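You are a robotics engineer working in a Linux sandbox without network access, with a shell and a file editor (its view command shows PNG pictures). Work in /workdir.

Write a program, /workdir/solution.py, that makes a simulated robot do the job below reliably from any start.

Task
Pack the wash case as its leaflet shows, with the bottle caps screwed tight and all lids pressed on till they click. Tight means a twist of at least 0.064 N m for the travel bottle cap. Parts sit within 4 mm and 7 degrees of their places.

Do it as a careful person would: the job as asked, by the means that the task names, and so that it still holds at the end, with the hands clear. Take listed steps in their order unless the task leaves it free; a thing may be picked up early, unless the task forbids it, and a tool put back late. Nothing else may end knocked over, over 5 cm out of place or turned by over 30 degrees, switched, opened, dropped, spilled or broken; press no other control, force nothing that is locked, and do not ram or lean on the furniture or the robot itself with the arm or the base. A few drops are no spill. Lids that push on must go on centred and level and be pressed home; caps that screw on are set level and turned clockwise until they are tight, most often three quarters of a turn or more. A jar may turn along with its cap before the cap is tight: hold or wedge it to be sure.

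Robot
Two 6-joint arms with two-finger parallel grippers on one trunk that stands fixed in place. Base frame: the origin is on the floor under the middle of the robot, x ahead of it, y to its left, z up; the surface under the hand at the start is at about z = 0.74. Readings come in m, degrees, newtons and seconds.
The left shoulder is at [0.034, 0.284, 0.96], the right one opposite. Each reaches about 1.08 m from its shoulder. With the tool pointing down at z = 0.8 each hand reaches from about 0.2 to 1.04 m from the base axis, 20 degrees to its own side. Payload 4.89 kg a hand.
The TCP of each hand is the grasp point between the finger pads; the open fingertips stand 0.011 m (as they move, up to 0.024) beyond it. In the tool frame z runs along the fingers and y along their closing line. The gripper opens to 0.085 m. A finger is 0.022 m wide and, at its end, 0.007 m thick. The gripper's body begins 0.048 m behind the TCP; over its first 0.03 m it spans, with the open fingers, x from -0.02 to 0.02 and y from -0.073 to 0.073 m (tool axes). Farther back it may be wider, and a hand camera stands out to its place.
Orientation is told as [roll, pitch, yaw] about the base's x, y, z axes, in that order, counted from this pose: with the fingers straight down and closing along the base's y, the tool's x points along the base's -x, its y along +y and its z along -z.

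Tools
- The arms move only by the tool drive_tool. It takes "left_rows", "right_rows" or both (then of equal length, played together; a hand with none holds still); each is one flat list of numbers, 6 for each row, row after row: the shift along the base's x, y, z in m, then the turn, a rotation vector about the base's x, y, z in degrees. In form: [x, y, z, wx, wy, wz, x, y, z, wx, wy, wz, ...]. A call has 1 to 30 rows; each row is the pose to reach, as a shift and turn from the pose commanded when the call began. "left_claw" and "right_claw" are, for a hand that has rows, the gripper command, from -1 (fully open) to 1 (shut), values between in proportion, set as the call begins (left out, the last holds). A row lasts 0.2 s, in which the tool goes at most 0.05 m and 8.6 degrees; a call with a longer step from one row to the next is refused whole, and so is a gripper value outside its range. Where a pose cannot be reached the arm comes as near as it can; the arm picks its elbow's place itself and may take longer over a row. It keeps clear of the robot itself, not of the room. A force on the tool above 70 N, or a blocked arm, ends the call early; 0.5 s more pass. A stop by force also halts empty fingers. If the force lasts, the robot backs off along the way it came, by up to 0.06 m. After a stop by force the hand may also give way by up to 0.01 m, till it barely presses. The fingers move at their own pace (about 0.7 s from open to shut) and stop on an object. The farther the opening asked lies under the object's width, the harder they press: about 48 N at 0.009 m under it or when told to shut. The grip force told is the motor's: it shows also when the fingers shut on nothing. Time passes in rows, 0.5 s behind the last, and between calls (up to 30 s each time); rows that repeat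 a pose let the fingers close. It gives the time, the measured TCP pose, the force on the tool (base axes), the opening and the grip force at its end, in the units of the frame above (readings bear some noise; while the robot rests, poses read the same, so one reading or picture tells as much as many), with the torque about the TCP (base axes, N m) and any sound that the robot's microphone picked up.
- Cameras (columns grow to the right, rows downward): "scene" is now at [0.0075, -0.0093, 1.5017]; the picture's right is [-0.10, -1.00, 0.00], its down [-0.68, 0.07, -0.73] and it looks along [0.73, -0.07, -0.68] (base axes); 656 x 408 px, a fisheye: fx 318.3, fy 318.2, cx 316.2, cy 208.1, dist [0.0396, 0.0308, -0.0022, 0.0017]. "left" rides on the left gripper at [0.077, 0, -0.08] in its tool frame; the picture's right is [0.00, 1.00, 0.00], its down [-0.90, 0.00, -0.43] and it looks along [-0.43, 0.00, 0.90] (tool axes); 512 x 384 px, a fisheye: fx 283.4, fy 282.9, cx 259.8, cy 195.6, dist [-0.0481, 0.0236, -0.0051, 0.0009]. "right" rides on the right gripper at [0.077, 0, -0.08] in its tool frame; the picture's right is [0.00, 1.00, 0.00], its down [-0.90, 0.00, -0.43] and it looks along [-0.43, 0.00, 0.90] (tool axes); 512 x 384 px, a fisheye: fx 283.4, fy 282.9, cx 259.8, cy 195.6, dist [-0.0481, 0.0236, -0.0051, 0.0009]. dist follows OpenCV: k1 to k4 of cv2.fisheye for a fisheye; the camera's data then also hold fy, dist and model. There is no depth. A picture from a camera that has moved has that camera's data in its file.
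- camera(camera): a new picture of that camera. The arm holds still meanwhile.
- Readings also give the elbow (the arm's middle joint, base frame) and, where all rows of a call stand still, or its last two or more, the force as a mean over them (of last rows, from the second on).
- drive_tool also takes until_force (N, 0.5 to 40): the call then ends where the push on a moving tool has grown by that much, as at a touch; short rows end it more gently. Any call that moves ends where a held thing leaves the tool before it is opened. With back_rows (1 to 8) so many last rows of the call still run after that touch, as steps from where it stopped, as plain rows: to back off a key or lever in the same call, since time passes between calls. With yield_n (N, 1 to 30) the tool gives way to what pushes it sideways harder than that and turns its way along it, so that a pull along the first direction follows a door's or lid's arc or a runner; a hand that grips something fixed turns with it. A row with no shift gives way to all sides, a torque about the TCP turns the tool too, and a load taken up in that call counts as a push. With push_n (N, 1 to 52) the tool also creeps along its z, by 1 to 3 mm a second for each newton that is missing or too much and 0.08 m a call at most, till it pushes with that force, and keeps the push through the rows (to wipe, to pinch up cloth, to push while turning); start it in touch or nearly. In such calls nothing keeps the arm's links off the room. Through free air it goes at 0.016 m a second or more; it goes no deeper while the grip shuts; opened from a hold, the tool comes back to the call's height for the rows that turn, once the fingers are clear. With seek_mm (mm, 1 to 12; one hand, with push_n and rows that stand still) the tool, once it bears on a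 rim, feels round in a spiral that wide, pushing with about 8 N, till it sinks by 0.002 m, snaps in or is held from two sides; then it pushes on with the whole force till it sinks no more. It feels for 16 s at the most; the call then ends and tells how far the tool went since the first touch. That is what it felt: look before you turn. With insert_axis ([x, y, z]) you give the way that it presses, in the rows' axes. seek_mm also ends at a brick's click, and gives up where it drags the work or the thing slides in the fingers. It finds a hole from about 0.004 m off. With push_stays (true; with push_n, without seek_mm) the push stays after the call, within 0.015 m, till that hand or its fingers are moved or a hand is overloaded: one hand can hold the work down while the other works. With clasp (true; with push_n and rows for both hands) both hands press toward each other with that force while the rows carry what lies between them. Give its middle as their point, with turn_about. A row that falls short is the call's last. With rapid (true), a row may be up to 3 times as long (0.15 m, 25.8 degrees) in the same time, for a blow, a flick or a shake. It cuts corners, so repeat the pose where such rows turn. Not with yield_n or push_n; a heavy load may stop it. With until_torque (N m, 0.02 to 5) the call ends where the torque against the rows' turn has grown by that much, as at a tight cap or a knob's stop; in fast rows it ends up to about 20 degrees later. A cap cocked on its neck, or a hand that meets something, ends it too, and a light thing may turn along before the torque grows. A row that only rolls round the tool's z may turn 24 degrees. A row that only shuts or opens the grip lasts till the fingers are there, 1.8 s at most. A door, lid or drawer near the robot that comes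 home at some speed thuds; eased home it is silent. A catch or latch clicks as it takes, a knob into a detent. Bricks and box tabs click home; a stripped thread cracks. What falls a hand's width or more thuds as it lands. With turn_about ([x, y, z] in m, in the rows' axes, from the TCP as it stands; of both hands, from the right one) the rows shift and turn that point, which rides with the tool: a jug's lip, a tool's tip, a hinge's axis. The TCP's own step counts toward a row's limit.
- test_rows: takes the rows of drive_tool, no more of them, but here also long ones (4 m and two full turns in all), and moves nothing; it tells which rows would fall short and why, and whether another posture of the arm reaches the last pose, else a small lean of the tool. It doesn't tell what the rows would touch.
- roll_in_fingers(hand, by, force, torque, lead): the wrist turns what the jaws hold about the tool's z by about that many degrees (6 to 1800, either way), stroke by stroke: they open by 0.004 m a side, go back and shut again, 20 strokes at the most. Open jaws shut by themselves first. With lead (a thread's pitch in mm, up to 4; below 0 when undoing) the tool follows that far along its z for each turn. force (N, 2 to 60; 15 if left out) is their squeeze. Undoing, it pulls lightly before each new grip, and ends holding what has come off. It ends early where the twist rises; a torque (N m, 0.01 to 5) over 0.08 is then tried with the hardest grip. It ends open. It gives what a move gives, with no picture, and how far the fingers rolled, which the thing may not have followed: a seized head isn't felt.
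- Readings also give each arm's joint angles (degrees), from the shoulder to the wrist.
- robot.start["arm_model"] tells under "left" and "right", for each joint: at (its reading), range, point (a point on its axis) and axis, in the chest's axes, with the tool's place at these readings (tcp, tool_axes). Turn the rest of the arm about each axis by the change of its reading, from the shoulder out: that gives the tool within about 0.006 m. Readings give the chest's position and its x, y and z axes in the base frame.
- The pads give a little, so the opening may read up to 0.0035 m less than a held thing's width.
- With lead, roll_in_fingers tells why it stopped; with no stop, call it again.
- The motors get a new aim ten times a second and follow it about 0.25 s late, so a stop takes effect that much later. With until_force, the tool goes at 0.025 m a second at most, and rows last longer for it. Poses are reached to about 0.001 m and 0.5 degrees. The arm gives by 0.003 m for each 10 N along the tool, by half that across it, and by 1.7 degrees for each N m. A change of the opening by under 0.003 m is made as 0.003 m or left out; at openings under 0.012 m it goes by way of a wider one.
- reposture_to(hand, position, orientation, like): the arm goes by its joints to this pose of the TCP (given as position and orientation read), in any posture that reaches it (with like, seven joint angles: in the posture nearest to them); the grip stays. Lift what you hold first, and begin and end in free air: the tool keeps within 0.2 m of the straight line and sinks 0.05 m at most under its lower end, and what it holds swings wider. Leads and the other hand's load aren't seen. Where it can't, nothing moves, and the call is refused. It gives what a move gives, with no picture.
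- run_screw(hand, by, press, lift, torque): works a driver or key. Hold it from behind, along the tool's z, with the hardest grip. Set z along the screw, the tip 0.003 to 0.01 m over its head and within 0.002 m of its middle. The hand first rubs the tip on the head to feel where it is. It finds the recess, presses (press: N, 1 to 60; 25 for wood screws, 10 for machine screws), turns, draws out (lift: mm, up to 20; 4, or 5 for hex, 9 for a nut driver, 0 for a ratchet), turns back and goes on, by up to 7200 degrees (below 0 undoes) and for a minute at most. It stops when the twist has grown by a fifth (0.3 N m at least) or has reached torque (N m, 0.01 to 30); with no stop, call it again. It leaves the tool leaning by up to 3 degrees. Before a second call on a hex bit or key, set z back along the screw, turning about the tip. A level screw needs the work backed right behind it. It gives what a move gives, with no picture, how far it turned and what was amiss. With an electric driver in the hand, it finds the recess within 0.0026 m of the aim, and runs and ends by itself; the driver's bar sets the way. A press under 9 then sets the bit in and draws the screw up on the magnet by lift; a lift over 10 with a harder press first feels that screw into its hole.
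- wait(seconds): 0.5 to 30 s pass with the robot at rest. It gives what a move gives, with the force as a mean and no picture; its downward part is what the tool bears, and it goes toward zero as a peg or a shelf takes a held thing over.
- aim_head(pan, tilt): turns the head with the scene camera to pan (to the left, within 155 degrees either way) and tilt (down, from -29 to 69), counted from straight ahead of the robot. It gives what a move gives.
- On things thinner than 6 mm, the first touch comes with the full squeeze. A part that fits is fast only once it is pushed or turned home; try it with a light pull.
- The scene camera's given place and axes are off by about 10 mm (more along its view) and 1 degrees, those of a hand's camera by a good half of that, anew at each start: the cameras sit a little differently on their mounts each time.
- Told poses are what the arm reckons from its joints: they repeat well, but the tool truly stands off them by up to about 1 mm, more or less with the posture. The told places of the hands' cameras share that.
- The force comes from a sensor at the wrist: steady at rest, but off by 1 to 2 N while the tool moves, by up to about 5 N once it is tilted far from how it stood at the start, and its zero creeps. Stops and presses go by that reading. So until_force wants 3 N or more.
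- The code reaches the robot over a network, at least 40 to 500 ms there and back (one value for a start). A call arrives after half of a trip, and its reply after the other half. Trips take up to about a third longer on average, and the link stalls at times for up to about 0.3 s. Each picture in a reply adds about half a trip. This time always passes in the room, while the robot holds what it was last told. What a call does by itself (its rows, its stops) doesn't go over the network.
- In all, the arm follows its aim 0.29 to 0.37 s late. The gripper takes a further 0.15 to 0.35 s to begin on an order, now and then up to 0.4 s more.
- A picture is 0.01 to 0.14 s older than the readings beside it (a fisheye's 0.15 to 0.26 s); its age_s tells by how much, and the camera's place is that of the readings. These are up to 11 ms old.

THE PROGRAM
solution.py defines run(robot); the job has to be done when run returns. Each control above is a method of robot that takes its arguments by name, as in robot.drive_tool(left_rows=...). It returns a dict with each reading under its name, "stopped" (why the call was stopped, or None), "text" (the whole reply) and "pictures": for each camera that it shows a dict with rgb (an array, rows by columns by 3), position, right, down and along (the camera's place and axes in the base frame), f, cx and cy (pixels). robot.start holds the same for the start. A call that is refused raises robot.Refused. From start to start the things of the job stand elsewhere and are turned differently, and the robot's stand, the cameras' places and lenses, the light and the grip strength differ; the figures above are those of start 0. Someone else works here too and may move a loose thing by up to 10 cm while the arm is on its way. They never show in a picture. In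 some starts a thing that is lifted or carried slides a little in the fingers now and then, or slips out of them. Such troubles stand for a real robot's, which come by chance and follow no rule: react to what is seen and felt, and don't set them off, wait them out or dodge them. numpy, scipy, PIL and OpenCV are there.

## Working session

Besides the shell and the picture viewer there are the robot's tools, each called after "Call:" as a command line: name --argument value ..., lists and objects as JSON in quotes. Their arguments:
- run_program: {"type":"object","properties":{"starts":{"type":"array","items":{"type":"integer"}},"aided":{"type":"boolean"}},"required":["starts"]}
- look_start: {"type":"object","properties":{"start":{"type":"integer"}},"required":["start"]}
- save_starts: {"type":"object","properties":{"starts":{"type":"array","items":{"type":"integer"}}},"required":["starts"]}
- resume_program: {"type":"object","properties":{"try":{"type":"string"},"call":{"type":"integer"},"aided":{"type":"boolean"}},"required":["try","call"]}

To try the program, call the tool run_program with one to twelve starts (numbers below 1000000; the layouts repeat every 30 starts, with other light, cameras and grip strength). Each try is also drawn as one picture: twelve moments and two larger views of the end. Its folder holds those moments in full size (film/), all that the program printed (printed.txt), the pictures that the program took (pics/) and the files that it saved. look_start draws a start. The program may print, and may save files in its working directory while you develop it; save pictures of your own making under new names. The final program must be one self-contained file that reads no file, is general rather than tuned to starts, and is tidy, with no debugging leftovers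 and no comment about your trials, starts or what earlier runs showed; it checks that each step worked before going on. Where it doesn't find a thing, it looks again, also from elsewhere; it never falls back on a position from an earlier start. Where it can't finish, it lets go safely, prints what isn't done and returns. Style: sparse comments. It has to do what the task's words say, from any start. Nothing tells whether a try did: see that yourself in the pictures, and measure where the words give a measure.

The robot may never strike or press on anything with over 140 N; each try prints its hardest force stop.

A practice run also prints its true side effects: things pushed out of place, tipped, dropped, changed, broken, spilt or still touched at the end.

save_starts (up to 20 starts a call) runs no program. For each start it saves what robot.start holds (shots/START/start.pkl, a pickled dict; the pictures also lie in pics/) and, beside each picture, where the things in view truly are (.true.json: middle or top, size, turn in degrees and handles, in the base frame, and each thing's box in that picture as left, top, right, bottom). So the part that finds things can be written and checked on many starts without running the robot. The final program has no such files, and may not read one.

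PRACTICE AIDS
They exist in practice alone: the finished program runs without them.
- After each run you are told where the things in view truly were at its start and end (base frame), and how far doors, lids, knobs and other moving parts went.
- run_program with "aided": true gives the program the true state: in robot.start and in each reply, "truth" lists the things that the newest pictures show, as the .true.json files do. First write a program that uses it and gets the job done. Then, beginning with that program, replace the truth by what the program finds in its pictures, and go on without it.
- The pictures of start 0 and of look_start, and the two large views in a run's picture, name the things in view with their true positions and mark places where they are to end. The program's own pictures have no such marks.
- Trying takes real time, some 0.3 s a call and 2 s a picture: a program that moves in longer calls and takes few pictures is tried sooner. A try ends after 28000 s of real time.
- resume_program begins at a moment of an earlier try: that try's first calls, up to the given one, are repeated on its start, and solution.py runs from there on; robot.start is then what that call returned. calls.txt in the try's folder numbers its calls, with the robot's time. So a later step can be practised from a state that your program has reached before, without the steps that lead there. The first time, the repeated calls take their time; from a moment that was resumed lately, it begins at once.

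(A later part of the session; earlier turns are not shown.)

```bash
cd /workdir/dev; cat src/50_hand.py src/55_plan.py
```

```text
# ---------------------------------------------------------------- moving a hand

# Metres of way that a metre of each position and a degree of each angle count for.
WORTH = np.array([1, 1, 1, 0.0015, 0.0015, 0.0015])
LOWER_HALF = unit(np.array([(x - 1, y - 1, -z) for x, y, z in np.ndindex(3, 3, 2)]))


def rows_along(way, step):
    """Tool poses along a way given in coordinates, at most a step or the turn of a row apart."""
    change = np.diff(way, axis=0)
    rows = np.maximum(norm(change[:, :3]) / step, (np.abs(change[:, 3]) + norm(change[:, 4:])) / 8.2)
    run = np.r_[0, np.cumsum(rows + 1e-9)]
    marks = np.linspace(0, run[-1], int(run[-1]) + 2)[1:]
    return [tool_pose(row[:3], *row[3:]) for row in np.stack([np.interp(marks, run, axis) for axis in way.T], -1)]


def cheapest_way(nodes, rates, start, end):
    """A smoothed chain of neighbouring nodes of a lattice that has a cost per metre at each; None if there is none."""
    number = np.arange(rates.size).reshape(rates.shape)
    start, end, rates = number[start], number[end], rates.flatten()
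    rates[[start, end]] = 1
    padded = np.pad(number, 1, constant_values=-1)
    windows = np.lib.stride_tricks.sliding_window_view(padded, (3, 3, 3))[..., 1:, :, :].reshape(rates.size, -1)
    here, there = np.nonzero(windows >= 0)[0], windows[windows >= 0]
    costs = (rates[here] + rates[there]) * (norm((nodes[there] - nodes[here]) * WORTH) + 1e-6)
    graph = csr_matrix((costs, (here, there)), shape=(rates.size,) * 2)
    total, before = csgraph.dijkstra(graph, indices=start, return_predecessors=True)
    if np.isinf(total[end]):
        return None
    chain = [end]
    while chain[0] != start:
        chain.insert(0, before[chain[0]])
    return gaussian_filter1d(nodes[[start] * 3 + chain + [end] * 3], 0.8, axis=0, mode="nearest")


class Hand:
    """One arm: its readings, the pose it was last told, and moves that keep clear of things."""

    def __init__(self, job, name):
        self.job, self.name, self.side = job, name, 1 if name == "left" else -1
        self.aim = self.pose
        self.mount = self.told_mount = inverse(self.pose) @ told_pose(job.robot.start["pictures"][name])
        self.calibrated = False
        self.parked = False

    def read(self, key):
        return np.asarray(self.job.reading[f"{self.name}_{key}"], float)

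    @property
    def pose(self):
        return tool_pose(self.read("position"), *self.read("orientation")[::-1])

    @property
    def opening(self):
        return round(float(np.clip(self.read("grip_width"), 0, 0.085)), 4)

    @property
    def wrench(self):
        return np.r_[self.read("contact_force"), self.read("ft_torque")]

    @property
    def load(self):
        return next((thing for thing in self.job.world.things if thing.parent is self), None)

    def holds(self, hold):
        return self.read("grasp_force") > 2.5 and abs(self.opening / MM - hold.width) < 4.5

    def check_grip(self):
        part = self.load
        if part and not self.holds(part.hold):
            part.lose()
            raise Trouble(f"the {part.name} slipped out of the fingers")

    def load_points(self):
        return put(self.load.local, self.load.kind.skin) if self.load else None

    def drive(self, poses, opening=None, free=True, **options):
        """Plays tool poses as rows; tells whether it got through without a stop."""
        steps = [(start, end[:3, 3] - start[:3, 3], turn_between(start, end))
                 for start, end in zip([self.aim, *poses], poses)]
        poses = [nudged(start, share * shift, share * turn) for start, shift, turn in steps
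                 for share in np.linspace(0, 1, int(max(norm(shift) / 0.048, norm(turn) / 8.4)) + 2)[1:]]
        while poses:
            rows = []
            while poses and len(rows) < 180 and norm(turn_between(self.aim, poses[0])) < 170:
                last = poses.pop(0)
                rows += [*(last[:3, 3] - self.aim[:3, 3]), *turn_between(self.aim, last)]
            order = {f"{self.name}_rows": [float(value) for value in rows], **options}
            if opening is not None:
                order[f"{self.name}_claw"] = float(np.clip(1 - 2 * opening / 0.085, -1, 1))
            self.job.note(self.job.robot.drive_tool(**order))
            self.aim = self.pose if self.job.reading["stopped"] else last
            self.check_grip()
            if self.job.reading["stopped"]:
                return False
        if free:
            miss, twist = self.pose[:3, 3] - self.aim[:3, 3], turn_between(self.aim, self.pose)
            share = 0.3 if norm(miss) < 1.5 * MM and norm(twist) < 1 else 1.0
            self.aim = nudged(self.aim, share * miss, share * twist)
        return True

    def coordinates(self, pose):
        """Position, yaw, pitch and roll, with the yaw counted the way that the wrist's range allows."""
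        return np.r_[pose[:3, 3], posture(self.side, pose).yaw, tool_angles(pose)[1:]]

    def between(self, start, goal, step=0.04):
        return rows_along(np.array([self.coordinates(start), self.coordinates(goal)]), step)

    def go(self, goal, step=0.04, rest=0, **options):
        return self.drive(self.between(self.aim, goal, step) + [goal] * rest, **options)

    def grip(self, opening, free=True):
        self.drive([self.aim] * 5, opening, free)

    def push(self, force, poses=None, **options):
        """Presses straight down; the arm is then told a deeper pose than `aim` till it is free again."""
        return self.drive(poses or [self.aim] * 6, free=False, push_n=force, insert_axis=[0, 0, -1], **options)

    def raised(self, poses, opening, load=None):
        """The poses, lifted till hand and load pass over everything on the table."""
        points, radii = spheres(self.side, poses, opening, load)
        return lifted(poses, np.maximum(self.job.world.skyline() - (points[..., 2] - radii).min(-1), 0))

    def passing(self, poses, relief):
        """The poses at the height for travel: high if empty, and low with a load, so that it cannot fall far."""
        if not self.load or self.job.world.missing():
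            return self.raised(poses, self.opening, self.load_points())
        points, radii = spheres(self.side, poses, self.opening, self.load_points())
        balls = radii > 0
        shells = points[:, balls, None] + radii[balls, None, None] * LOWER_HALF
        points = np.concatenate([points[:, ~balls], shells.reshape(len(poses), -1, 3)], 1)
        return lifted(poses, (relief(points) - points[..., 2]).max(1) + self.load.kind.headroom * MM)

    def route(self, goal):
        """The cheapest way over to the goal, in coordinates, through a lattice of places and stages of the turn."""
        world = self.job.world
        start, end = self.coordinates(self.aim), self.coordinates(goal)
        length, ahead = norm(end[:2] - start[:2]), unit((end[:3] - start[:3] + 1e-9) * (1, 1, 0))
        beyond = np.array([20, 40, 60, 80, 100, 125, 150, 180, 220, 260]) * MM
        along = np.r_[-beyond[::-1], np.linspace(0, length, int(length / 0.02) + 2), length + beyond]
        across = np.r_[-beyond[::-1], 0, beyond]
        places = (along[:, None, None] * ahead + across[:, None] * np.cross(UP, ahead)).reshape(-1, 3)
        relief, nodes, rates, excesses = world.relief(0.015), [], [], []
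        for stage in np.linspace(start, end, int(norm(end[3:] - start[3:]) / 15) + 2):
            poses = self.passing(shifted(tool_pose((*start[:2], stage[2]), *stage[3:]), places), relief)
            points, radii = spheres(self.side, poses, self.opening, self.load_points(), every=9)
            rate, excess = world.room_cost(self, poses, points, radii, 4 * MM)
            if self.load:
                fall = lowest(poses, self.load_points()) - TABLE
                rate += fall / 0.012 + (np.maximum(0.08 - world.edge_gap(poses[:, :3, 3]), 0) / 0.03) ** 2
            nodes.append(np.c_[poses[:, :3, 3], np.tile(stage[3:], (len(poses), 1))])
            rates.append(1 + rate + 20 * np.maximum(excess, 0))
            excesses.append(excess)
        rates, excesses = np.reshape([rates, excesses], (2, -1, len(along), len(across)))
        ends = (0, len(beyond), len(beyond)), (len(rates) - 1, len(along) - len(beyond) - 1, len(beyond))
        rates[excesses > max(excesses[ends[0]], 0)] = np.inf
        way = cheapest_way(np.vstack(nodes), rates, *ends)
        if way is None:
            raise NoWay(f"the {self.name} hand finds no clear way")
        way = np.array([self.coordinates(pose) for pose in
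                        self.passing(np.array([self.aim, *rows_along(way, 0.005)]), world.relief(0.009))])
        run = np.r_[0, np.cumsum(norm(np.diff(way * WORTH * (1, 1, 0, 1, 1, 1), axis=0)))]
        way[:, 2] = (way[:, 2] - 1.5 * np.maximum(np.abs(run[:, None] - run) - 0.005, 0)).max(1)
        return way

    def travel(self, goal, opening=None):
        self.parked = False
        if not self.load:
            self.rise()
        way = self.route(goal)
        up = rows_along(np.array([self.coordinates(self.aim), way[0]]), 0.015)
        over = rows_along(way, 0.016 if self.load else 0.04)
        if self.load:
            goal = lifted(goal, max(over[-1][2, 3] - goal[2, 3], 0))
        down = self.between(over[-1], goal, 0.015)
        if not self.drive(up + up[-1:] + over + over[-1:] + down + [goal], opening):
            raise Trouble(f"the {self.name} hand was stopped on its way")

    def rise(self, rest=0):
        high = self.raised(self.pose, self.opening)
        goal = lifted(self.aim, high[2, 3] - self.aim[2, 3])
        if high[2, 3] - self.pose[2, 3] > 4 * MM and not self.go(goal, 0.02, rest):
            raise Trouble(f"the {self.name} hand was stopped on its way up")

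    def park(self):
        if not self.parked:
            spots = np.array([tool_pose((x, y * self.side, 1.03), 0)
                              for x, y in ((0.42, 0.27), (0.36, 0.22), (0.42, 0.2), (0.3, 0.18))])
            self.travel(spots[self.job.world.crowding(self, spots, 0.085).argmin()])
            self.parked = True

    def viewpoint(self, target, distance, turn=0, slant=0):
        """A free pose from which the camera sees the target from about this side and distance."""
        outward = unit((target - (0.06, 0.42 * self.side, 0)) * (1, 1, 0))
        heading = np.degrees(np.arctan2(outward[1], outward[0]))
        eye = np.array([0.077, 0, -0.08]) + distance * unit(np.array([-0.22, 0, 1]))
        options = np.array([(swing, lean) for swing in (0, 20, -20, 40, -40, 70, -70)
                            for lean in range(0, 56 - slant, 8)])
        poses = np.array([frame(target, lean * np.cross(outward, UP))
                          @ tool_pose((0, 0, 0), heading + turn + swing, -slant) @ frame(-eye)
                          for swing, lean in options])
        poses = self.raised(poses, self.opening, self.load_points())
        cost = self.job.world.crowding(self, poses, self.opening, self.load_points())
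        cost += (options[:, 0] / 40) ** 2 + (options[:, 1] / 25) ** 2
        return poses[cost.argmin()] if cost.min() < 12 else None

    def picture(self):
        return View(self.job.robot.camera(camera=self.name)["pictures"][self.name], self)
# ---------------------------------------------------------------- choosing hands and grips

# A step is planned with a gap round the fingers; it is given up only if they would cut in by this much.
LEEWAY = -MM
TILTS = sorted(range(-180, 180, 6), key=abs)
YAWS = np.array([upright(yaw=yaw) for yaw in range(0, 360, 10)])


@dataclass
class Grip:
    """The tool's pose in a part's frame, and the part's pose against a spot on which it is then put down."""
    hold: Hold
    grasp: np.ndarray
    rest: np.ndarray
    cost: float


def wide(hold):
    return min(hold.width + 14, 85) * MM


def ajar(hold):
    return min(hold.width + 4.5, 85) * MM


def turns(kind):
    return YAWS[::18] if kind.oblong else YAWS


def work_cost(hand, poses, opening, load=None, ignore=None, margin=MM):
    """The cost of coming down to each tool pose from above, and of leaving it again."""
    world = hand.job.world
    cost = world.crowding(hand, poses, opening, ignore=ignore, margin=margin)
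    fine = np.isfinite(cost)
    high = hand.raised(poses[fine], opening, load)
    cost[fine] += world.crowding(hand, high, opening, ignore=ignore)
    cost[fine] += world.crowding(hand, backed_off(poses[fine], 0.015), opening, ignore=ignore, margin=margin) / 2
    camera_low = np.maximum(-poses[:, 2, 0], 0)
    across_body = np.maximum(-hand.side * poses[:, 1, 3] - 0.1, 0)
    return cost + (camera_low / 0.25) ** 2 + (across_body / 0.2) ** 2


def best_placing(hand, part, opening, local, goals, margin=0.0):
    """The cheapest of the goal poses for a part that sits at `local` in the hand, and its cost."""
    cost = work_cost(hand, goals @ inverse(local), opening, put(local, part.kind.points[::2]), part, margin)
    # A lying part can best be stood up if its top points at the robot.
    cost += 10 * (norm(goals[:, :2, 2]) + goals[:, 0, 2])
    return goals[cost.argmin()], cost.min()


def grips(part, hold, tilt):
    """The sound grips round a part at a tilt to its axis; beyond 60 degrees it is put down lying, or on its head."""
    quarters = np.sign(tilt) * np.searchsorted((60, 150), abs(tilt))
    fingers = np.vstack(gripper(wide(hold)) + gripper(hold.width * MM))
    for turn in map(yaw_of, turns(part.kind)):
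        tool = grasp(hold, turn, tilt)
        roll = abs(np.degrees(np.arcsin((part.pose @ tool)[2, 1])))
        if roll > 35 or lean_of(part.pose @ tool) < 114:
            continue
        rest = frame(turn=90 * quarters * -tool[:3, 1])
        points = put(rest, part.kind.points)
        rest[:3, 3] = np.r_[-(points.min(0) + points.max(0))[:2] / 2, -points[:, 2].min()]
        cost = hold.cost + 30 * abs(quarters) + (roll / 10) ** 2
        for pose, floor in ((rest, 0), (part.pose, max(part.floor, TABLE))):
            tool = inverse(pose) @ backed_off(pose @ tool, max(floor + 2.5 * MM - lowest(pose @ tool, fingers), 0))
            cost += ((180 - lean_of(pose @ tool)) / 20) ** 2
        gaps = part.kind.distance(put(tool, pad(hold.width * MM)))
        if gaps.min() > -1.2 * MM and (gaps < 0.6 * MM).sum() >= 12:
            yield Grip(hold, tool, rest, cost)


def plan_transfer(hands, part, goals, opening):
    """The best hand and grip to take a part to one of the goals, where the fingers open as `opening` has it."""
    best, least = None, np.inf
    for tilt in TILTS if part.fallen else TILTS[:17]:
        for hold in part.kind.holds:
            options = [grip for grip in grips(part, hold, tilt) if grip.cost < least]
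            for hand in hands if options else ():
                costs = work_cost(hand, part.pose @ np.array([grip.grasp for grip in options]), wide(hold))
                costs += [grip.cost + 0.7 * hand.parked for grip in options]
                for index in np.argsort(costs)[:1 + part.kind.oblong]:
                    grip, cost = options[index], costs[index]
                    if cost < least:
                        cost += best_placing(hand, part, opening(hold), inverse(grip.grasp), goals @ grip.rest)[1]
                    if cost < least:
                        best, least = (hand, grip), cost
    return best


def plan_stroke(hands, cap):
    """A hand, its tilt, and the tool yaws from and to which it can turn the cap in one go."""
    hold = CAP.holds[0]
    best, least = None, np.inf
    for tilt in TILTS[:9]:
        for hand in hands:
            poses = cap.pose @ YAWS[::-1] @ grasp(hold, 0, tilt)
            cost = hand.job.world.crowding(hand, poses, ajar(hold) + 4 * MM, ignore=cap)
            wrists = posture(hand.side, poses).wrist
            for first in np.flatnonzero(work_cost(hand, poses, wide(hold), ignore=cap) < 12):
                order = np.roll(np.arange(len(poses)), -first)
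                going = (cost[order[1:]] < 6) & (np.abs(np.diff(wrists[order])) < 40)
                steps = np.argmin(np.r_[going, False])
                total = (tilt / 10) ** 2 + 120 / max(steps, 1) + 0.7 * hand.parked + cost[order[:steps + 1]].mean()
                if steps >= 4 and total < least:
                    best, least = (hand, inverse(cap.pose) @ poses[first], 10 * steps), total
        if least < 6:
            break
    return best


def plan_press(hands, lid):
    """A hand, and its pose with the edge of the shut fingertips on the middle of the lid."""
    best, least = None, np.inf
    for tilt in TILTS[:17]:
        for hand in hands:
            cost = (tilt / 10) ** 2 + 1.5 * hand.parked
            if cost < least:
                edge = frame((11 * MM * np.sign(tilt), 0, -tip_reach(0)))
                poses = YAWS @ tool_pose((0, 0, lid.kind.height), 0, tilt) @ edge
                cost += work_cost(hand, lid.pose @ poses, 0.0, ignore=lid)
                if cost.min() < least:
                    best, least = (hand, poses[cost.argmin()]), cost.min()
    return best
```

```bash
cd /workdir/dev; cat src/60_job.py
```

```text
# ---------------------------------------------------------------- the job

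# The twist at which a cap counts as tight, well above the 0.064 N m asked, and the push that holds its bottle.
TIGHT_TWIST, WEDGING_PUSH = 0.095, 20


class Job:
    def __init__(self, robot):
        self.robot, self.reading = robot, robot.start
        self.sounds = ""
        things = {"wash case": Thing("wash case", CASE)}
        for name, kind, host, seat in PACKING:
            things[name] = Thing(name, kind, things[host], seat)
        self.case, *self.parts = things.values()
        self.world = World(list(things.values()))
        self.hands = [Hand(self, "right"), Hand(self, "left")]

    def note(self, reading):
        self.reading = reading
        self.sounds += "".join(line for line in reading["text"].splitlines() if "heard" in line)

    def use(self, hand):
        for other in self.hands:
            if other is not hand:
                other.park()

    # ------------------------------------------------------------ looking

    def view_of(self, hand, target, distance, turn=0, slant=0):
        """A picture of the target, in a list that is empty if the hand cannot get there."""
        pose = hand.viewpoint(target, distance, turn, slant)
        if pose is None:
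            return []
        self.use(hand)
        try:
            hand.travel(pose)
        except NoWay:
            return []
        return [hand.picture()]

    def survey(self):
        world, pictures = self.world, self.robot.start["pictures"]
        first = [View(pictures["scene"])] + [View(pictures[hand.name], hand) for hand in self.hands]
        for pan in (0, -45, 45, None):
            world.table = find_table(first)
            if world.table is not None:
                break
            if pan is None:
                raise Trouble("the table is not in sight")
            self.note(self.robot.aim_head(pan=pan, tilt=40))
            first.append(View(self.robot.camera(camera="scene")["pictures"]["scene"]))
        world.leaflet = find_leaflet(first, world.table)
        views = []
        for hand in self.hands:
            views += self.calibrate(hand, first)
            world.table = find_table(views + first[:len(views) < 8], world.table)
        world.leaflet = find_leaflet(views, world.table)
        world.search(views)

    def calibrate(self, hand, first):
        """Finds how the hand's camera sits on its mount, from pictures of the case; gives them."""
        world, case = self.world, self.case
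        spots = [(-0.1, 0.3), (0.08, 0.3)] if hand.side > 0 else [(0.03, -0.2), (-0.1, -0.33)]
        for attempt in range(4):
            hand.mount, hand.calibrated = hand.told_mount, False
            far = [view for x, y in spots for view in self.view_of(hand, (world.table @ upright(x, y))[:3, 3], 0.33)]
            guesses = world.candidates(CASE, far if attempt else first + far, 1) or [world.table]
            near = self.view_of(hand, guesses[0][:3, 3] + CASE.height * UP, 0.31)
            guesses = [guess @ turn for guess in world.candidates(CASE, near, 1) for turn in turns(CASE)] if near else []
            fits = [world.measure(case, near, np.array([15, 15, 6, 1, 1, 6]), guess, reach=10) for guess in guesses]
            if not any(found.sure for found in fits):
                continue
            pose = max(fits, key=lambda found: found.matched).pose
            pose = upright(*pose[:2, 3], TABLE, yaw_of(pose))
            for turn in (-100, 0, 100):
                near += self.view_of(hand, pose[:3, 3] + CASE.height * UP, 0.21, turn)
            for views, reach in ((near, 24), (near + far, 8)):
                masks = [world.fingers(view) for view in views]
                pose = fit(CASE, pose, views, masks, ROUGHLY, reach=reach, calibrate=True).pose
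                hand.calibrated = True
            checks = [world.measure(case, [view], FIXED, pose, reach=2) for view in near]
            if len(near) >= 3 and all(check.sure for check in checks):
                return far + near
        raise Trouble(f"the {hand.name} camera does not find the wash case")

    def hand_for(self, target):
        return max(self.hands, key=lambda hand: 9 * bool(hand.load) + hand.side * target[1] - 0.15 * hand.parked)

    def lookouts(self):
        return put(self.world.table, np.array([(-0.14, 0.33, 0), (0.1, 0.35, 0), (-0.14, 0, 0),
                                               (-0.14, -0.33, 0), (0.1, -0.33, 0)]))

    def find(self, *wanted):
        """Looks round for things that are missing: the wanted ones, and those not looked for yet."""
        for thing in wanted:
            thing.sought = False
        for _ in self.world.things:
            thing = next((thing for thing in self.world.missing() if not thing.sought), None)
            if thing is None:
                break
            if not thing.fallen:
                self.find_upright(thing)
            if thing.local is None and thing is not self.case:
                thing.fallen = True
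                self.find_fallen(thing)
            thing.sought = True
        for thing in wanted:
            if thing.pose is None:
                raise Trouble(f"the {thing.name} is not to be found")

    def find_upright(self, thing):
        spots = [(thing.last_seen, 0.3, 0)] * (thing.last_seen is not None)
        spots += [(target, distance, turn) for distance, turn in ((0.3, 0), (0.25, 110)) for target in self.lookouts()]
        for target, distance, turn in spots:
            for view in self.view_of(self.hand_for(target), target, distance, turn):
                self.world.observe(view)
            if thing.local is not None:
                return

    def find_fallen(self, part):
        """Looks from several sides for a part that may lie any way round, on the table or on other things."""
        def views_round(target, distance):
            hand = self.hand_for(target)
            return [view for turn, slant in ((-75, 27), (0, 27), (0, 0), (75, 27))
                    for view in self.view_of(hand, target, distance, turn, slant)]

        def points():
            if part.last_seen is not None:
                yield part.last_seen
            for target in [part.last_seen] * (part.last_seen is not None) + list(self.lookouts()):
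                yield from self.world.sightings(part.kind, views_round(target, 0.33))

        for point in points():
            views = views_round(point, 0.22)
            if self.world.landed_home(part, views) or self.world.recognise(part, views, point):
                self.world.observe(min(views, key=lambda view: view.pose[2, 2]))
                return

    def look(self, hand, *wanted, within=0.012):
        """Takes a picture and updates what it shows; a wanted thing must still be about where it was."""
        before = [put(thing.pose, thing.kind.points) for thing in wanted]
        view = hand.picture()
        if hand.load:
            self.follow_slide(hand, view)
        self.world.observe(view, wanted)
        for thing, points in zip(wanted, before):
            sight = unit(points - view.pose[:3, 3])
            if thing.pose is None or norm(np.cross(put(thing.pose, thing.kind.points) - points, sight)).max() > within:
                raise Moved(f"the {thing.name} has moved")
        return view

    def follow_slide(self, hand, view):
        part = hand.load
        slid = part.imprint.follow(view, part.local)
        if slid is not None:
            before, after = (self.world.measure(part, [view], FIXED, hand.pose @ local, reach=2, lenient=True)
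                             for local in (part.local, slid))
            if after.share > before.share:
                part.local = slid

    def refine(self, thing, view):
        """Measures a thing in its place more closely; tells how well it matched."""
        found = self.world.measure(thing, [view], SEATED, reach=4)
        if found.sure:
            thing.set(found.pose, thing.parent)
        return found

    # ------------------------------------------------------------ carrying

    def homes(self, part):
        return lifted(part.home @ turns(part.kind), (part.seat.loose + 1) * MM)

    def free_spots(self, part, around):
        """Poses on the table, near a point, at which the part is clear of everything, whichever way it lies."""
        world = self.world
        size = max(part.kind.radius, part.kind.height / 2)
        grid = plan_grid(world.table, TABLE_SIZE, 0.025, TABLE).reshape(-1, 3)
        gap = np.minimum(world.room_gap(grid), world.edge_gap(grid) - 0.02)
        for thing in world.standing():
            shadow = put(thing.pose, thing.kind.skin[::3])[:, :2]
            gap = np.minimum(gap, norm(grid[:, None, :2] - shadow).min(1))
        cost, spots = norm(grid - around) - 2 * np.minimum(gap, 0.1) + np.where(gap > size + 0.025, 0, 9 - gap), []
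        while len(spots) < 8 and (cost.min() < 8 or not spots):
            spots.append(grid[cost.argmin()])
            cost[norm(grid - spots[-1]) < 0.06] = np.inf
        return np.array([upright(*spot) @ turn for spot in spots for turn in YAWS[::3]])

    def pick(self, part, hand, grip):
        hold = grip.hold
        self.use(hand)
        low = part.pose @ grip.grasp
        above = highest(part.pose, part.kind.points) + 0.012 - lowest(low, np.vstack(gripper(wide(hold))))
        hand.travel(hand.raised(backed_off(low, above), wide(hold)), wide(hold))
        for height in (above, 0):
            self.look(hand, part)
            low = part.pose @ grip.grasp
            if np.isinf(work_cost(hand, low[None], wide(hold), margin=LEEWAY)[0]):
                raise Moved(f"something stands in the way of the {part.name}")
            start = backed_off(low, above)
            hand.go(lifted(start, hand.aim[2, 3] - start[2, 3]))
            if not hand.go(backed_off(low, height), 0.005, rest=2, until_force=7):
                part.lose()
                raise Trouble(f"the fingers met something beside the {part.name}")
        pose = part.pose
        self.look(hand, part, within=0.005)
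        part.set(pose, part.parent)
        part.last_seen, part.rest = part.middle, grip.rest
        hand.grip((hold.width - part.kind.squeeze) * MM, free=False)
        if not hand.holds(hold) or not self.take_over(hand, part, hold):
            hand.grip(wide(hold))
            part.lose()
            raise Trouble(f"the fingers did not take the {part.name} as meant")

    def take_over(self, hand, part, hold):
        """Measures how the part sits in the shut fingers; tells whether that is about as planned."""
        view = hand.picture()
        closing, across = hand.pose[:3, 1], unit(hand.pose[:3, 0] * (1, 1, 0))
        held = put(part.pose, np.array([[0, 0, (hold.tips + 5) * MM]]))[0]
        part.set(shifted(part.pose, closing * dot(hand.pose[:3, 3] - held, closing)), part.parent)
        found = self.world.measure(part, [view], GRIPPED, reach=5)
        fits = [self.world.measure(part, [view], GRIPPED, shifted(part.pose, off * across), reach=5, lenient=True)
                for off in np.arange(-42, 43, 3) * MM]
        far = [other.matched for other in fits if norm(other.pose[:3, 3] - part.pose[:3, 3]) > 7 * MM]
        part.doubted = not part.doubted and max(far) > 1.2 * found.matched + 4
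        if part.doubted:
            return False
        part.hold = hold
        part.set(found.pose if found.share > 0.4 else part.pose, hand)
        part.imprint = Imprint(part, view, self.world.fingers(view))
        return True

    def set_down(self, hand, spots):
        """Puts the held part on the best of the spots or, if the hand can reach none, on whatever is below."""
        part = hand.load
        goal, cost = best_placing(hand, part, wide(part.hold), part.local, spots @ part.rest, LEEWAY)
        if np.isinf(cost):
            goal, part.fallen = lifted(part.pose, TABLE - lowest(part.pose, part.kind.points)), True
        hand.travel(lifted(goal @ inverse(part.local), part.kind.headroom * MM))
        self.look(hand)
        hand.go(lifted(goal @ inverse(part.local), -0.006), 0.0015, free=False, until_force=5)
        part.fallen |= abs(part.pose[2, 3] - goal[2, 3]) > 5 * MM
        part.set(goal)
        hand.grip(wide(part.hold), free=False)
        hand.rise(rest=2)
        if part.fallen:
            part.lose()
        else:
            self.look(hand)

    def place(self, hand):
        """Sets the held part into its place; where it lands on a rim, tries beside, or with a corner first."""
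        part = hand.load
        seat, centring = part.seat, Centring(part)
        if self.case.pose is None:
            self.find(self.case)
        goal, cost = best_placing(hand, part, ajar(part.hold), part.local, self.homes(part), LEEWAY)
        if np.isinf(cost):
            raise Trouble(f"the {part.name} cannot be put in as it is held")
        turn = upright(yaw=yaw_of(inverse(part.home) @ goal))

        def tool_at(offset):
            return part.home @ turn @ offset @ inverse(part.local)

        def crowding(offsets):
            return self.world.crowding(hand, tool_at(offsets), hand.opening, margin=LEEWAY).sum()

        straight = lifted(np.tile(np.eye(4), (3, 1, 1)), np.array([seat.rim + 2.5, seat.rim - 3.5, seat.loose - 3.5]) * MM)
        hand.travel(tool_at(lifted(straight[0], (part.kind.headroom - 2) * MM)))
        corners = sorted((way for way in corner_ways(part) if np.isfinite(crowding(way[:-1]))), key=crowding)
        for attempt in range(12):
            self.refine(part.host, self.look(hand, self.case))
            if corners and attempt % 3:
                corners.append(corners.pop(0))
                self.lower(hand, tool_at(corners[-1]))
            else:
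                felt = self.lower(hand, shifted(tool_at(straight), centring.best))
                centring.blocked(felt, part.home[2, 3] + seat.rim * MM - hand.pose[2, 3],
                                 part.pose[:3, 3] - hand.pose[:3, 3])
            if part.pose[2, 3] < part.home[2, 3] + (seat.loose + 2.2) * MM:
                part.set(part.set_in @ turn, part.host)
                hand.grip(ajar(part.hold), free=False)
                return
            if part.pose[2, 3] > part.home[2, 3] + (seat.rim + 6) * MM:
                break
            hand.go(lifted(hand.aim, 0.016), 0.005, rest=1)
        raise Trouble(f"the {part.name} does not go in")

    def lower(self, hand, way):
        """Takes the held part past a rim and, if nothing bears it there, on down; gives what it felt at the rim."""
        entry, *passing, bottom = way
        hand.go(lifted(entry, max(hand.aim[2, 3] - entry[2, 3], 6 * MM)))
        if not hand.go(lifted(entry, 1.5 * MM), 0.005, rest=2, until_force=6):
            return np.zeros(6)
        hand.go(entry, rest=1)
        free = hand.wrench
        for pose in passing:
            hand.go(pose, 0.0015, rest=3, free=False)
        felt = hand.wrench - free
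        if felt[2] < 3.5:
            hand.go(bottom, 0.0015, rest=1, free=False, until_force=5)
        return felt

    def fetch(self, part):
        """Takes a part in the hand and grip with which it can be put into its place."""
        plan = None if part.fallen else plan_transfer(self.hands, part, self.homes(part), ajar)
        if plan is None:
            self.stage(part)
        hand, grip = plan
        # In the hand the part will hide its place, so that is measured first, from where the hand will be.
        goal, _ = best_placing(hand, part, ajar(grip.hold), inverse(grip.grasp), self.homes(part))
        self.use(hand)
        hand.travel(hand.raised(goal @ grip.grasp, wide(grip.hold)), wide(grip.hold))
        self.refine(part.host, self.look(hand, self.case, part))
        self.pick(part, hand, grip)

    def bring(self, part):
        if part.fallen and part.parent in self.hands:
            self.set_down(part.parent, self.free_spots(part, part.last_seen))
            raise Moved(f"the {part.name} is to be gripped anew")
        if part.parent not in self.hands:
            self.fetch(part)
        hand = part.parent
        try:
            self.place(hand)
        except Trouble as trouble:
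            if hand.load and not isinstance(trouble, Moved):
                self.set_down(hand, self.free_spots(part, part.last_seen))
            raise
        hand.rise(rest=2)
        if self.refine(part, self.look(hand, self.case)).absent:
            part.lose()
            raise Trouble(f"the {part.name} is not in its place")

    def stage(self, part):
        """Puts a part where both hands reach it well, and a fallen one nearer to upright, to be taken from there."""
        spots = self.free_spots(part, (self.world.table @ upright(-0.18, -0.1 if part.middle[1] < 0 else 0.15))[:3, 3])
        plan = plan_transfer(self.hands, part, spots, wide)
        if plan is None:
            part.lose()
            raise Trouble(f"the {part.name} cannot be gripped where it is")
        self.pick(part, *plan)
        self.set_down(plan[0], spots)
        raise Moved(f"the {part.name} is to be gripped anew")

    # ------------------------------------------------------------ fastening

    def screw(self, cap):
        """Turns the cap stroke by stroke, pressing down to wedge the bottle, till the twist stops it twice."""
        plan = plan_stroke(self.hands, cap)
        if plan is None:
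            raise Trouble(f"no hand can turn the {cap.name}")
        hand, grip, span = plan
        hold = CAP.holds[0]
        self.use(hand)
        hand.travel(hand.raised(cap.pose @ grip, wide(hold)), wide(hold))
        self.refine(cap, self.look(hand, self.case))
        if not hand.go(cap.pose @ grip, 0.005, rest=2, until_force=7):
            raise Trouble(f"the fingers met something beside the {cap.name}")

        def turning(by):
            held = inverse(cap.pose) @ hand.aim
            return [cap.pose @ upright(yaw=-angle) @ held for angle in np.linspace(0, by, int(abs(by) / 8) + 2)[1:]]

        turned = stops = 0
        while turned < 1100:
            hand.grip(0.0, free=False)
            if not hand.holds(hold):
                hand.grip(wide(hold))
                cap.lose()
                raise Trouble(f"the fingers missed the {cap.name}")
            first, angle = hand.pose, 0
            while angle < span - 15 and stops < 2:
                hand.push(WEDGING_PUSH)
                stops += not hand.push(WEDGING_PUSH, turning(span - angle), until_torque=TIGHT_TWIST)
                angle = (10 - yaw_of(hand.pose @ inverse(first))) % 360 - 10
            turned += angle
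            hand.push(1)
            cap.set(lifted(cap.pose, hand.pose[2, 3] - first[2, 3]), cap.parent)
            hand.grip(ajar(hold) + 4 * MM)
            if stops == 2:
                if cap.pose[2, 3] > cap.home[2, 3] + 2.2 * MM:
                    raise Trouble(f"the {cap.name} binds before it is down")
                cap.set(cap.home, cap.parent)
                return
            hand.drive(turning(-angle))
            hand.go(cap.pose @ grip, rest=2)
        raise Trouble(f"the {cap.name} does not get tight")

    def press(self, lid):
        """Presses the lid's middle with the shut fingers, harder each time, till it clicks."""
        plan = plan_press(self.hands, lid)
        if plan is None:
            raise Trouble(f"no hand can press the {lid.name}")
        hand, touch = plan
        self.use(hand)
        hand.travel(hand.raised(lid.pose @ touch, 0.0), 0.0)
        self.look(hand, self.case)
        if hand.go(lifted(lid.pose @ touch, 0.006), 0.005, until_force=6):
            hand.go(lifted(lid.pose @ touch, -0.006), 0.0015, free=False, until_force=5)
        height = hand.pose[2, 3] - (lid.pose @ touch)[2, 3]
        for force in (20, 32, 43, 52, 52):
            if "snap" not in self.sounds and height < 3.5 * MM:
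                hand.push(force)
                height = hand.pose[2, 3] - (lid.pose @ touch)[2, 3]
        hand.go(lifted(hand.aim, 0.035), 0.01)
        if "snap" not in self.sounds or height > 2.5 * MM:
            print(f"the {lid.name} does not click home; taking it off again")
            lid.set(lifted(lid.pose, max(height, 0)), lid.host)
            self.stage(lid)
        lid.set(lifted(lid.pose, lid.home[2, 3] - lid.pose[2, 3]), lid.host)

    # ------------------------------------------------------------ the whole

    def pack(self, part):
        """Brings and fastens a part, starting over after any trouble that has not come up too often yet."""
        troubles = []
        while not part.done:
            try:
                if part.parent not in self.hands:
                    self.find(self.case, part)
                if part.fallen or part.parent is not part.host:
                    self.sounds = ""
                    self.bring(part)
                if part.seat.fasten:
                    (self.screw if part.seat.fasten == "screw" else self.press)(part)
                part.done = True
            except (Trouble, self.robot.Refused) as trouble:
                troubles.append(str(trouble))
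                if troubles.count(troubles[-1]) > 5 or len(troubles) > 20:
                    raise
                print(f"{trouble}; trying again")

    def finish(self):
        """Puts down whatever is still held, and takes the hands out of the way."""
        for hand in sorted(self.hands, key=lambda hand: hand.parked):
            try:
                if hand.load:
                    self.set_down(hand, self.free_spots(hand.load, hand.load.last_seen))
                elif hand.opening > 5 * MM and hand.read("grasp_force") > 6:
                    hand.grip(hand.opening + 8 * MM)
                hand.park()
            except (Trouble, self.robot.Refused) as trouble:
                print(trouble)


def corner_ways(part):
    """For each corner of an oblong part, its poses against its place as it goes in with that corner first.

    The corner dips past the rim with room to spare and is drawn up against it; then the part is levelled.
    """
    seat, half = part.seat, part.kind.points[:, :2].max(0)
    spare = 1 if seat.fasten else -1
    steps = ((seat.rim + 2.5, 2.5, 4.5), (seat.rim - 2.5, 2.5, 4.5), (seat.rim - 2.5, -1.3, 4.5),
             (seat.rim - 3.5, -1.3, 0), (seat.loose - 3.5, -0.9, 0))
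    for signs in np.array([(1, 1), (-1, -1), (1, -1), (-1, 1)] * part.kind.oblong):
        corner, tip = np.r_[signs * half, 0], np.degrees(np.cross(UP, np.r_[signs / (2 * half), 0]))
        yield np.array([frame(corner + MM * np.r_[signs * spare * out, height], MM * rise * tip) @ frame(-corner)
                        for height, out, rise in steps])


class Centring:
    """Where a part's place is likeliest to be, against where it was seen, given the tries that met a rim."""

    def __init__(self, part):
        steps = np.arange(-3, 3.1, 0.25) * MM
        self.offsets = np.stack(np.meshgrid(steps, steps, [0.0]), -1).reshape(-1, 3)
        self.belief = (1 + (norm(self.offsets) / (0.8 * MM)) ** 2) ** -2.0
        self.covers = bool(part.seat.fasten)

    @property
    def best(self):
        return self.offsets[self.belief.argmax()]

    def blocked(self, wrench, rim_height, foot):
        force, torque = wrench[:3], wrench[3:]
        away = self.offsets - self.best
        self.belief *= 1 - 0.92 * np.exp(-(norm(away) / (0.75 * MM)) ** 4)
        if force[2] > 3:
            contact = (np.array([-torque[1], torque[0]]) + rim_height * force[:2]) / force[2] - foot[:2]
            towards = contact / max(norm(contact), 0.012) * (1 if self.covers else -1)
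            self.belief *= 1 + 0.75 * unit(away[:, :2]) @ towards


def run(robot):
    job = Job(robot)
    try:
        job.survey()
        for part in job.parts:
            job.pack(part)
    except (Trouble, robot.Refused) as trouble:
        print(f"Stopped: {trouble}.")
    if job.world.leaflet is not None:
        job.finish()
    left = [part.name for part in job.parts if not part.done]
    print("Not done: " + ", ".join(left) + "." if left else "The wash case is packed and shut.")
```

```bash
cd /workdir/dev; cat lg.sh ev.sh x_debug.py x_drop.py show.py; ls ../; ls ../tries 2>/dev/null | tail -20
```

```text
#!/bin/bash
# lg.sh RUN FROM TO : compact log between call numbers
d=$(ls -d /workdir/runs/$1 /workdir/runs/$1* 2>/dev/null| head -1)
awk -v a=$2 -v b=$3 '{n=substr($0,2,4)+0; if(n>=a&&n<=b)print}' $d/log.txt | grep -v 'picture \|== find' | sed 's/stopped in row \([0-9]*\) ([a-z]* hand): \(.\{22\}\).*/STOP\1 \2/; s/push_n=/P/; s/t_claw=/c/; s/_force=/uf/; s/torque=/ut/; s/  */ /g; s/\[ /[/g; s/ \]/]/g; s/^\[\([0-9]*\) [0-9.]*\]/\1/' | grep -v "${4:-zzzz}" | cut -c1-200
#!/bin/bash
# ev.sh RUN : events
for d in $(ls -d /workdir/runs/$1 /workdir/runs/$1_* 2>/dev/null); do echo "--- $(basename $d)"
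grep 'DROP\|RECOG\|PRINT\|VERDICT\|Traceback\|Error\|SLID\|== pick.*rest [19]\|== pick.*lean [5-9][0-9]\|stopped.*70' $d/log.txt | grep -v 'gripped anew' | sed 's/^\[ *\([0-9]*\) *[0-9.]*\] */\1 /; s/  */ /g; s/Hold(width=\([0-9.]*\), tips=\([0-9.]*\)[^)]*)/\1,\2/; s/; trying again//; s/RECOGNISE [a-z'"'"' ]* \(True\|False\) \[[^]]*\] views/R \1/; s/truth \[[^]]*\]/t/; s/parent //; s/PRINT the //; s/== pick [a-z'"'"' ]* \(left\|right\)/pick \1/' | grep -v 'slipped out' | grep -v "R True 4 lean 0 .* False t 0$" | cut -c1-110 | awk '{printf "%s | ", $0} END {print ""}' | sed 's/| \([0-9]* DROP\)/\n\1/g'
done
# ================= debug wrappers (not part of the final program)
import os, pickle, time, traceback, copy, json
np.set_printoptions(precision=2, suppress=True, linewidth=220)
CFG = json.load(open('/workdir/dev/cfg.json')) if os.path.exists('/workdir/dev/cfg.json') else {}
LOG = open('log.txt', 'w')
class G: job = None; calls = 0; truth = {}; pics = 0; last_truth = None
def log(*a):
    t = G.job.reading['time_s'] if G.job else 0
    print(f'[{G.calls:4d} {t:6.1f}]', *a, file=LOG, flush=True)
_print = print
def print(*a, **k):
    if 'file' in k: return _print(*a, **k)
    log('PRINT', *a)
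    if 'again' not in str(a): _print(f'[{G.calls}]', *a)
class Spy:
    def __init__(s, r): s.r = r; s.start = r.start; s.Refused = r.Refused
    def __getattr__(s, name):
        f = getattr(s.r, name)
        def call(**k):
            try: out = f(**k)
            except s.Refused as e:
                G.calls += 1; log('REFUSED', name, e); raise
            G.calls += 1
            if name == 'camera':
                G.last_pic = out['pictures'][k['camera']]; G.last_truth = out.get('truth')
            elif name == 'drive_tool':
                h = 'left' if 'left_rows' in k else 'right'
                R = np.reshape(k[h + '_rows'], (-1, 6))
                o = {a: b for a, b in k.items() if 'rows' not in a and a != 'insert_axis'}
                heard = [l for l in out['text'].splitlines() if 'heard' in l or 'short' in l or 'slid' in l or 'left the' in l]
                log(f"  {h[0]} n{len(R)} d{R[-1][:3]*1e3} w{R[-1][3:]}", ' '.join(f'{a[-6:]}={b:.3g}' for a, b in o.items()),
                    '-> p', np.round(np.array(out[h + '_position']) * 1e3, 1), 'o', np.array(out[h + '_orientation']), 'F', np.array(out[h + '_contact_force']),
                    'T', np.round(out[h + '_ft_torque'], 3).tolist(), f"g{out[h+'_grip_width']*1e3:.1f}/{out[h+'_grasp_force']:.0f}", out['stopped'] or '', *heard)
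            return out
        return call
def tname(t):
    n = t.name
    if n.endswith("cap"): return 'travel bottle cap'
    if n.endswith("pot's lid"): return 'cream pot lid'
    return {'soap': 'guest soap', 'soap dish': 'travel soap dish'}.get(n, n)
def terr(t):
    if t.pose is None or not G.last_truth: return None
    c = put(t.pose, UP[None] * t.kind.height / 2)[0]
    T = [u for u in G.last_truth if u['name'] == tname(t) and 'centre' in u]
    if not T: return None
    u = min(T, key=lambda u: norm(np.array(u['centre']) - c))
    e = (c - u['centre']) * 1e3
    if norm(e) > 60 and t.kind.colour == 'white': return None
    return np.r_[e, (yaw_of(t.pose) - u.get('yaw', 0) + 90) % 180 - 90] if t.kind.oblong else e
def state(job):
    idx = lambda p: None if p is None else ('hand', job.hands.index(p)) if isinstance(p, Hand) else ('thing', job.world.things.index(p))
    return dict(things=[dict({k: v for k, v in vars(t).items() if k not in ('kind', 'host', 'seat', 'parent', 'hold', 'imprint')}, imprint=t.imprint and vars(t.imprint) if isinstance(t.parent, Hand) else None, parent=idx(t.parent),
                             hold=None if t.hold is None else t.kind.holds.index(t.hold)) for t in job.world.things],
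                hands=[{k: v for k, v in vars(h).items() if k != 'job'} for h in job.hands],
                world={k: v for k, v in vars(job.world).items() if k not in ('things', 'case')}, sounds=job.sounds,
                reading={k: v for k, v in job.reading.items() if k not in ('pictures', 'arm_model')})
def restore(job, s):
    s = copy.deepcopy(s)
    for t, d in zip(job.world.things, s['things']):
        p = d.pop('parent'); h = d.pop('hold'); im = d.pop('imprint', None); vars(t).update(d)
        if im: t.imprint = Imprint.__new__(Imprint); vars(t.imprint).update(im)
        t.parent = None if p is None else (job.hands if p[0] == 'hand' else job.world.things)[p[1]]
        t.hold = None if h is None else t.kind.holds[h]
    for h, d in zip(job.hands, s['hands']): vars(h).update(d)
    vars(job.world).update(s['world']); job.sounds = s['sounds']; job.reading = s['reading']
def wrap_method(cls, name, before=None, after=None):
    f = getattr(cls, name)
    def g(self, *a, **k):
        if before: before(self, *a, **k)
        r = f(self, *a, **k)
        if after: after(self, r, *a, **k)
        return r
    setattr(cls, name, g)
def keep_picture(hand, view):
    pic = dict(G.last_pic); pic['rgb'] = np.asarray(pic['rgb'], np.uint8)
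    os.makedirs('v', exist_ok=True)
    pickle.dump(dict(pic=pic, hand=hand.name, state=state(hand.job), truth=G.last_truth), open(f'v/{G.calls:04d}.pkl', 'wb'))
    log('picture', hand.name)
wrap_method(Hand, 'picture', after=keep_picture)
def after_observe(w, r, view, wanted=()):
    s = []
    for t in w.things:
        e = terr(t)
        if t.local is None: s.append(f'{t.name}:LOST')
        elif e is not None and (norm(e[:3]) > 2.5 or isinstance(t.parent, Hand) or t.kind is CASE): s.append(f'{t.name}:{e}')
    log('   errs', ' '.join(s))
wrap_method(World, 'observe', after=after_observe)
def after_measure(w, r, thing, views, give, guess=None, **k):
    if guess is None and k.get('reach') != 14 and (thing.parent is not None or not r.sure or thing.kind is CASE):
        d = inverse(thing.pose) @ r.pose
        if r.shown: log(f'   fit {thing.name} give{give[0]} {r.matched}/{r.shown}={r.share:.2f} move', (r.pose[:3, 3] - thing.pose[:3, 3]) * 1e3, turn_between(thing.pose, r.pose))
wrap_method(World, 'measure', after=after_measure)
for _n in ('pick', 'place', 'screw', 'press', 'set_down', 'stage', 'find', 'calibrate', 'finish', 'find_fallen'):
    if hasattr(Job, _n):
        def _b(self, *a, _n=_n, **k):
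            log('==', _n, *[getattr(x, 'name', '') or (f'{x.hold} lean {180 - lean_of(x.grasp):.0f} rest {lean_of(x.rest):.0f} cost {x.cost:.1f}' if isinstance(x, Grip) else '') for x in a])
        wrap_method(Job, _n, before=_b)
def after_lower(job, r, hand, way):
    p = hand.load
    log(f'   LOWER {p.name} {"corner" if len(way) > 3 else "straight"} felt', r[:3], 'height', round((p.pose[2, 3] - p.home[2, 3]) * 1e3 - p.seat.loose, 1))
wrap_method(Job, 'lower', after=after_lower)
def after_follow(im, r, view, local):
    if r is not None: log('   SLID?', (r[:3, 3] - local[:3, 3]) * 1e3, turn_between(local, r))
wrap_method(Imprint, 'follow', after=after_follow)
def after_recognise(w, r, part, views, point):
    T = [u for u in G.last_truth or [] if u['name'] == tname(part)]
    u = min(T, key=lambda u: norm(np.array(u['centre']) - point)) if T else {}
    log('   RECOGNISE', part.name, r, point, 'views', len(views), '' if not r else f'lean {lean_of(part.pose):.0f} err {terr(part)} parent {part.parent is not None}', 'truth', u.get('centre'), u.get('tilt'))
wrap_method(World, 'recognise', after=after_recognise)
wrap_method(World, 'landed_home', after=lambda w, r, part, views: r and log('   RECOGNISE', part.name, 'HOME', terr(part)))
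def before_pack(job, part):
    log('######## pack', part.name, 'cpu', round(time.process_time()))
    pickle.dump(state(job), open(f'state{G.calls}.pkl', 'wb'))
    if CFG.get('until') == part.name: raise Trouble('debug stop')
wrap_method(Job, 'pack', before=before_pack)
_init = Job.__init__
def init(self, robot):
    if CFG.get('resume'): robot.start = dict(robot.start, pictures={k: dict(position=[0,0,0],right=[1,0,0],down=[0,1,0],along=[0,0,1]) for k in ('left','right')})
    _init(self, robot); G.job = self
Job.__init__ = init
if CFG.get('resume'):
    def survey(job):
        restore(job, pickle.load(open(CFG['resume'], 'rb')))
        G.calls = int(CFG['resume'].split('state')[-1][:-4])
    Job.survey = survey
    _pack = Job.pack
    Job.pack = lambda job, part: None if part.done else _pack(job, part)
G.rel = {}
def cap_rel(truth, name):
    b = [u for u in truth if u['name'] == name]; caps = [u for u in truth if u['name'] == 'travel bottle cap']
    if not b or not caps: return None
    c = min(caps, key=lambda u: norm(np.array(u['centre'][:2]) - b[0]['centre'][:2]))
    return c['yaw'] - b[0]['yaw'] if norm(np.array(c['centre'][:2]) - b[0]['centre'][:2]) < 0.01 else None
def before_screw(job, cap):
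    if G.last_truth: G.rel[cap.host.name] = cap_rel(G.last_truth, cap.host.name)
wrap_method(Job, 'screw', before=before_screw)
def verdict(robot):
    truth = robot.camera(camera='scene').get('truth')
    if not truth: return ''
    pickle.dump(truth, open('end_truth.pkl', 'wb'))
    c = [u for u in truth if u['name'] == 'wash case']
    if not c: return 'case unseen'
    poses = {'wash case': upright(*c[0]['centre'][:2], TABLE, c[0]['yaw'])}; bad = []
    for t in G.job.parts:
        poses[t.name] = poses[t.host.name] @ frame(MM * np.array([t.seat.x, t.seat.y, t.seat.z]))
        want = put(poses[t.name], UP[None] * t.kind.height / 2)[0]
        T = [u for u in truth if u['name'] == tname(t)]
        if not T: bad.append(t.name + ':unseen'); continue
        e = min(((np.array(u['centre']) - want) * 1e3 for u in T), key=norm)
        if norm(e[:2]) > 2.8 or abs(e[2]) > 0.75: bad.append(f'{t.name}:{np.round(e, 1)}')
    caps = [None if r is None or cap_rel(truth, n) is None else int((r - cap_rel(truth, n)) % 360 + 360) for n, r in G.rel.items()]
    return f"VERDICT {'BAD ' + ' '.join(bad[:4]) if bad else 'ok'} caps {caps}"
_run = run
def run(robot):
    try: _run(Spy(robot))
    except Exception:
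        log(traceback.format_exc()); raise
    v = verdict(robot); log(v)
    _print('time', G.job.reading['time_s'], 'calls', G.calls, 'cpu', round(time.process_time()), v)
# ================= practice only: lets go of a part on its way, to exercise the recovery
_drive = Hand.drive
G.dropped = set(); G.arm = None
def _rng(job, name):
    import zlib
    return np.random.default_rng(zlib.crc32((name + str(CFG.get('seed', 0)) + str(np.round(job.case.pose[:2, 3], 2))).encode()))
def before_place(job, hand):
    p = hand.load
    if p.name not in G.dropped:
        G.dropped.add(p.name); r = _rng(job, p.name)
        if r.random() < CFG.get('drop', 0) and (not CFG.get('parts') or any(s in p.name for s in CFG['parts'])):
            G.arm = min(r.uniform(*CFG.get('span', (0.1, 1.1))), 1.0)
wrap_method(Job, 'place', before=before_place)
def drive(self, poses, opening=None, free=True, **options):
    if G.arm is not None and self.load and len(poses) > 8:
        k = max(min(int(G.arm * len(poses)), len(poses) - 1) - 3, 1); G.arm = None
        part = self.load; poses = list(poses)
        if not _drive(self, poses[:k], opening, free, **options): return False
        log('DROP', part.name, 'height', round((lowest(part.pose, part.kind.points) - TABLE) * 1e3))
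        check = self.check_grip; self.check_grip = lambda: None
        _drive(self, poses[k:k + 5], (part.hold.width + 5) * MM, free)
        del self.check_grip
        self.drive([self.aim] * 2)
    return _drive(self, poses, opening, free, **options)
Hand.drive = drive
from data import *
import copy,time
exec(open('/workdir/dev/x_debug.py').read().split('def tname')[1].split('def terr')[0].join(['def tname','']))
src=open('/workdir/dev/x_debug.py').read()
exec(src[src.index('def restore'):src.index('def wrap_method')])
class R0:
    class Refused(Exception):pass
    def __init__(s,r):s.start=dict(r,pictures={k:dict(position=[0,0,0],right=[1,0,0],down=[0,1,0],along=[0,0,1]) for k in('left','right')})
NOM=frame((.077,0,-.08),(-20.0,-20.0,88.37))
_restore=restore
def restore(job,s):
    _restore(job,s)
    for h,d in zip(job.hands,s['hands']):
        if 'told_mount' not in d:h.mount=NOM@h.mount
def rundir(r):return sorted(glob.glob(f'/workdir/runs/{r}')+glob.glob(f'/workdir/runs/{r}_*'))[0]
def get(r,n):
    d=pickle.load(open(f'{rundir(r)}/v/{n:04d}.pkl','rb'));job=Job(R0(d['state']['reading']));restore(job,d['state'])
    h=[h for h in job.hands if h.name==d['hand']][0];v=View(d['pic'],h);v.truth=d['truth'];return job,h,v
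def pics(r):return sorted(int(f[-8:-4]) for f in glob.glob(f'{rundir(r)}/v/*.pkl'))
def thing(job,name):return [t for t in job.world.things if t.name==name][0]
def overlay(r,n,s=1.25,labels=False,gain=1.3):
    job,h,v=get(r,n);img=cv2.resize(lab(v),None,fx=s,fy=s,interpolation=0) if labels else np.uint8(np.clip(big(v,s)*gain,0,255))
    for t in job.world.known():draw(img,v,t.kind,t.pose,(0,0,255) if t.parent is h else (0,255,0),s)
    cv2.putText(img,f'{r} {n}',(4,14),0,.5,(0,255,255),1);return img
def save(ims,cols,name='m'):
    H=max(i.shape[0] for i in ims);W=max(i.shape[1] for i in ims);rows=(len(ims)+cols-1)//cols;o=np.zeros((H*rows,W*cols,3),np.uint8)
    for k,i in enumerate(ims):o[k//cols*H:k//cols*H+i.shape[0],k%cols*W:k%cols*W+i.shape[1]]=i
    cv2.imwrite(f'/workdir/pics/{name}.png',o)
if __name__=='__main__':
    ims=[];r=None
    for a in sys.argv[1:]:
        if 'start' in a:r=a
        else:ims.append(overlay(r,int(a.rstrip('L')),1.25 if len(sys.argv)<7 else .9,a.endswith('L')))
    save(ims,2 if len(ims)<5 else 3)
dev
lay.py
lay2.py
pics
runs
shots
solution.py
start0
```

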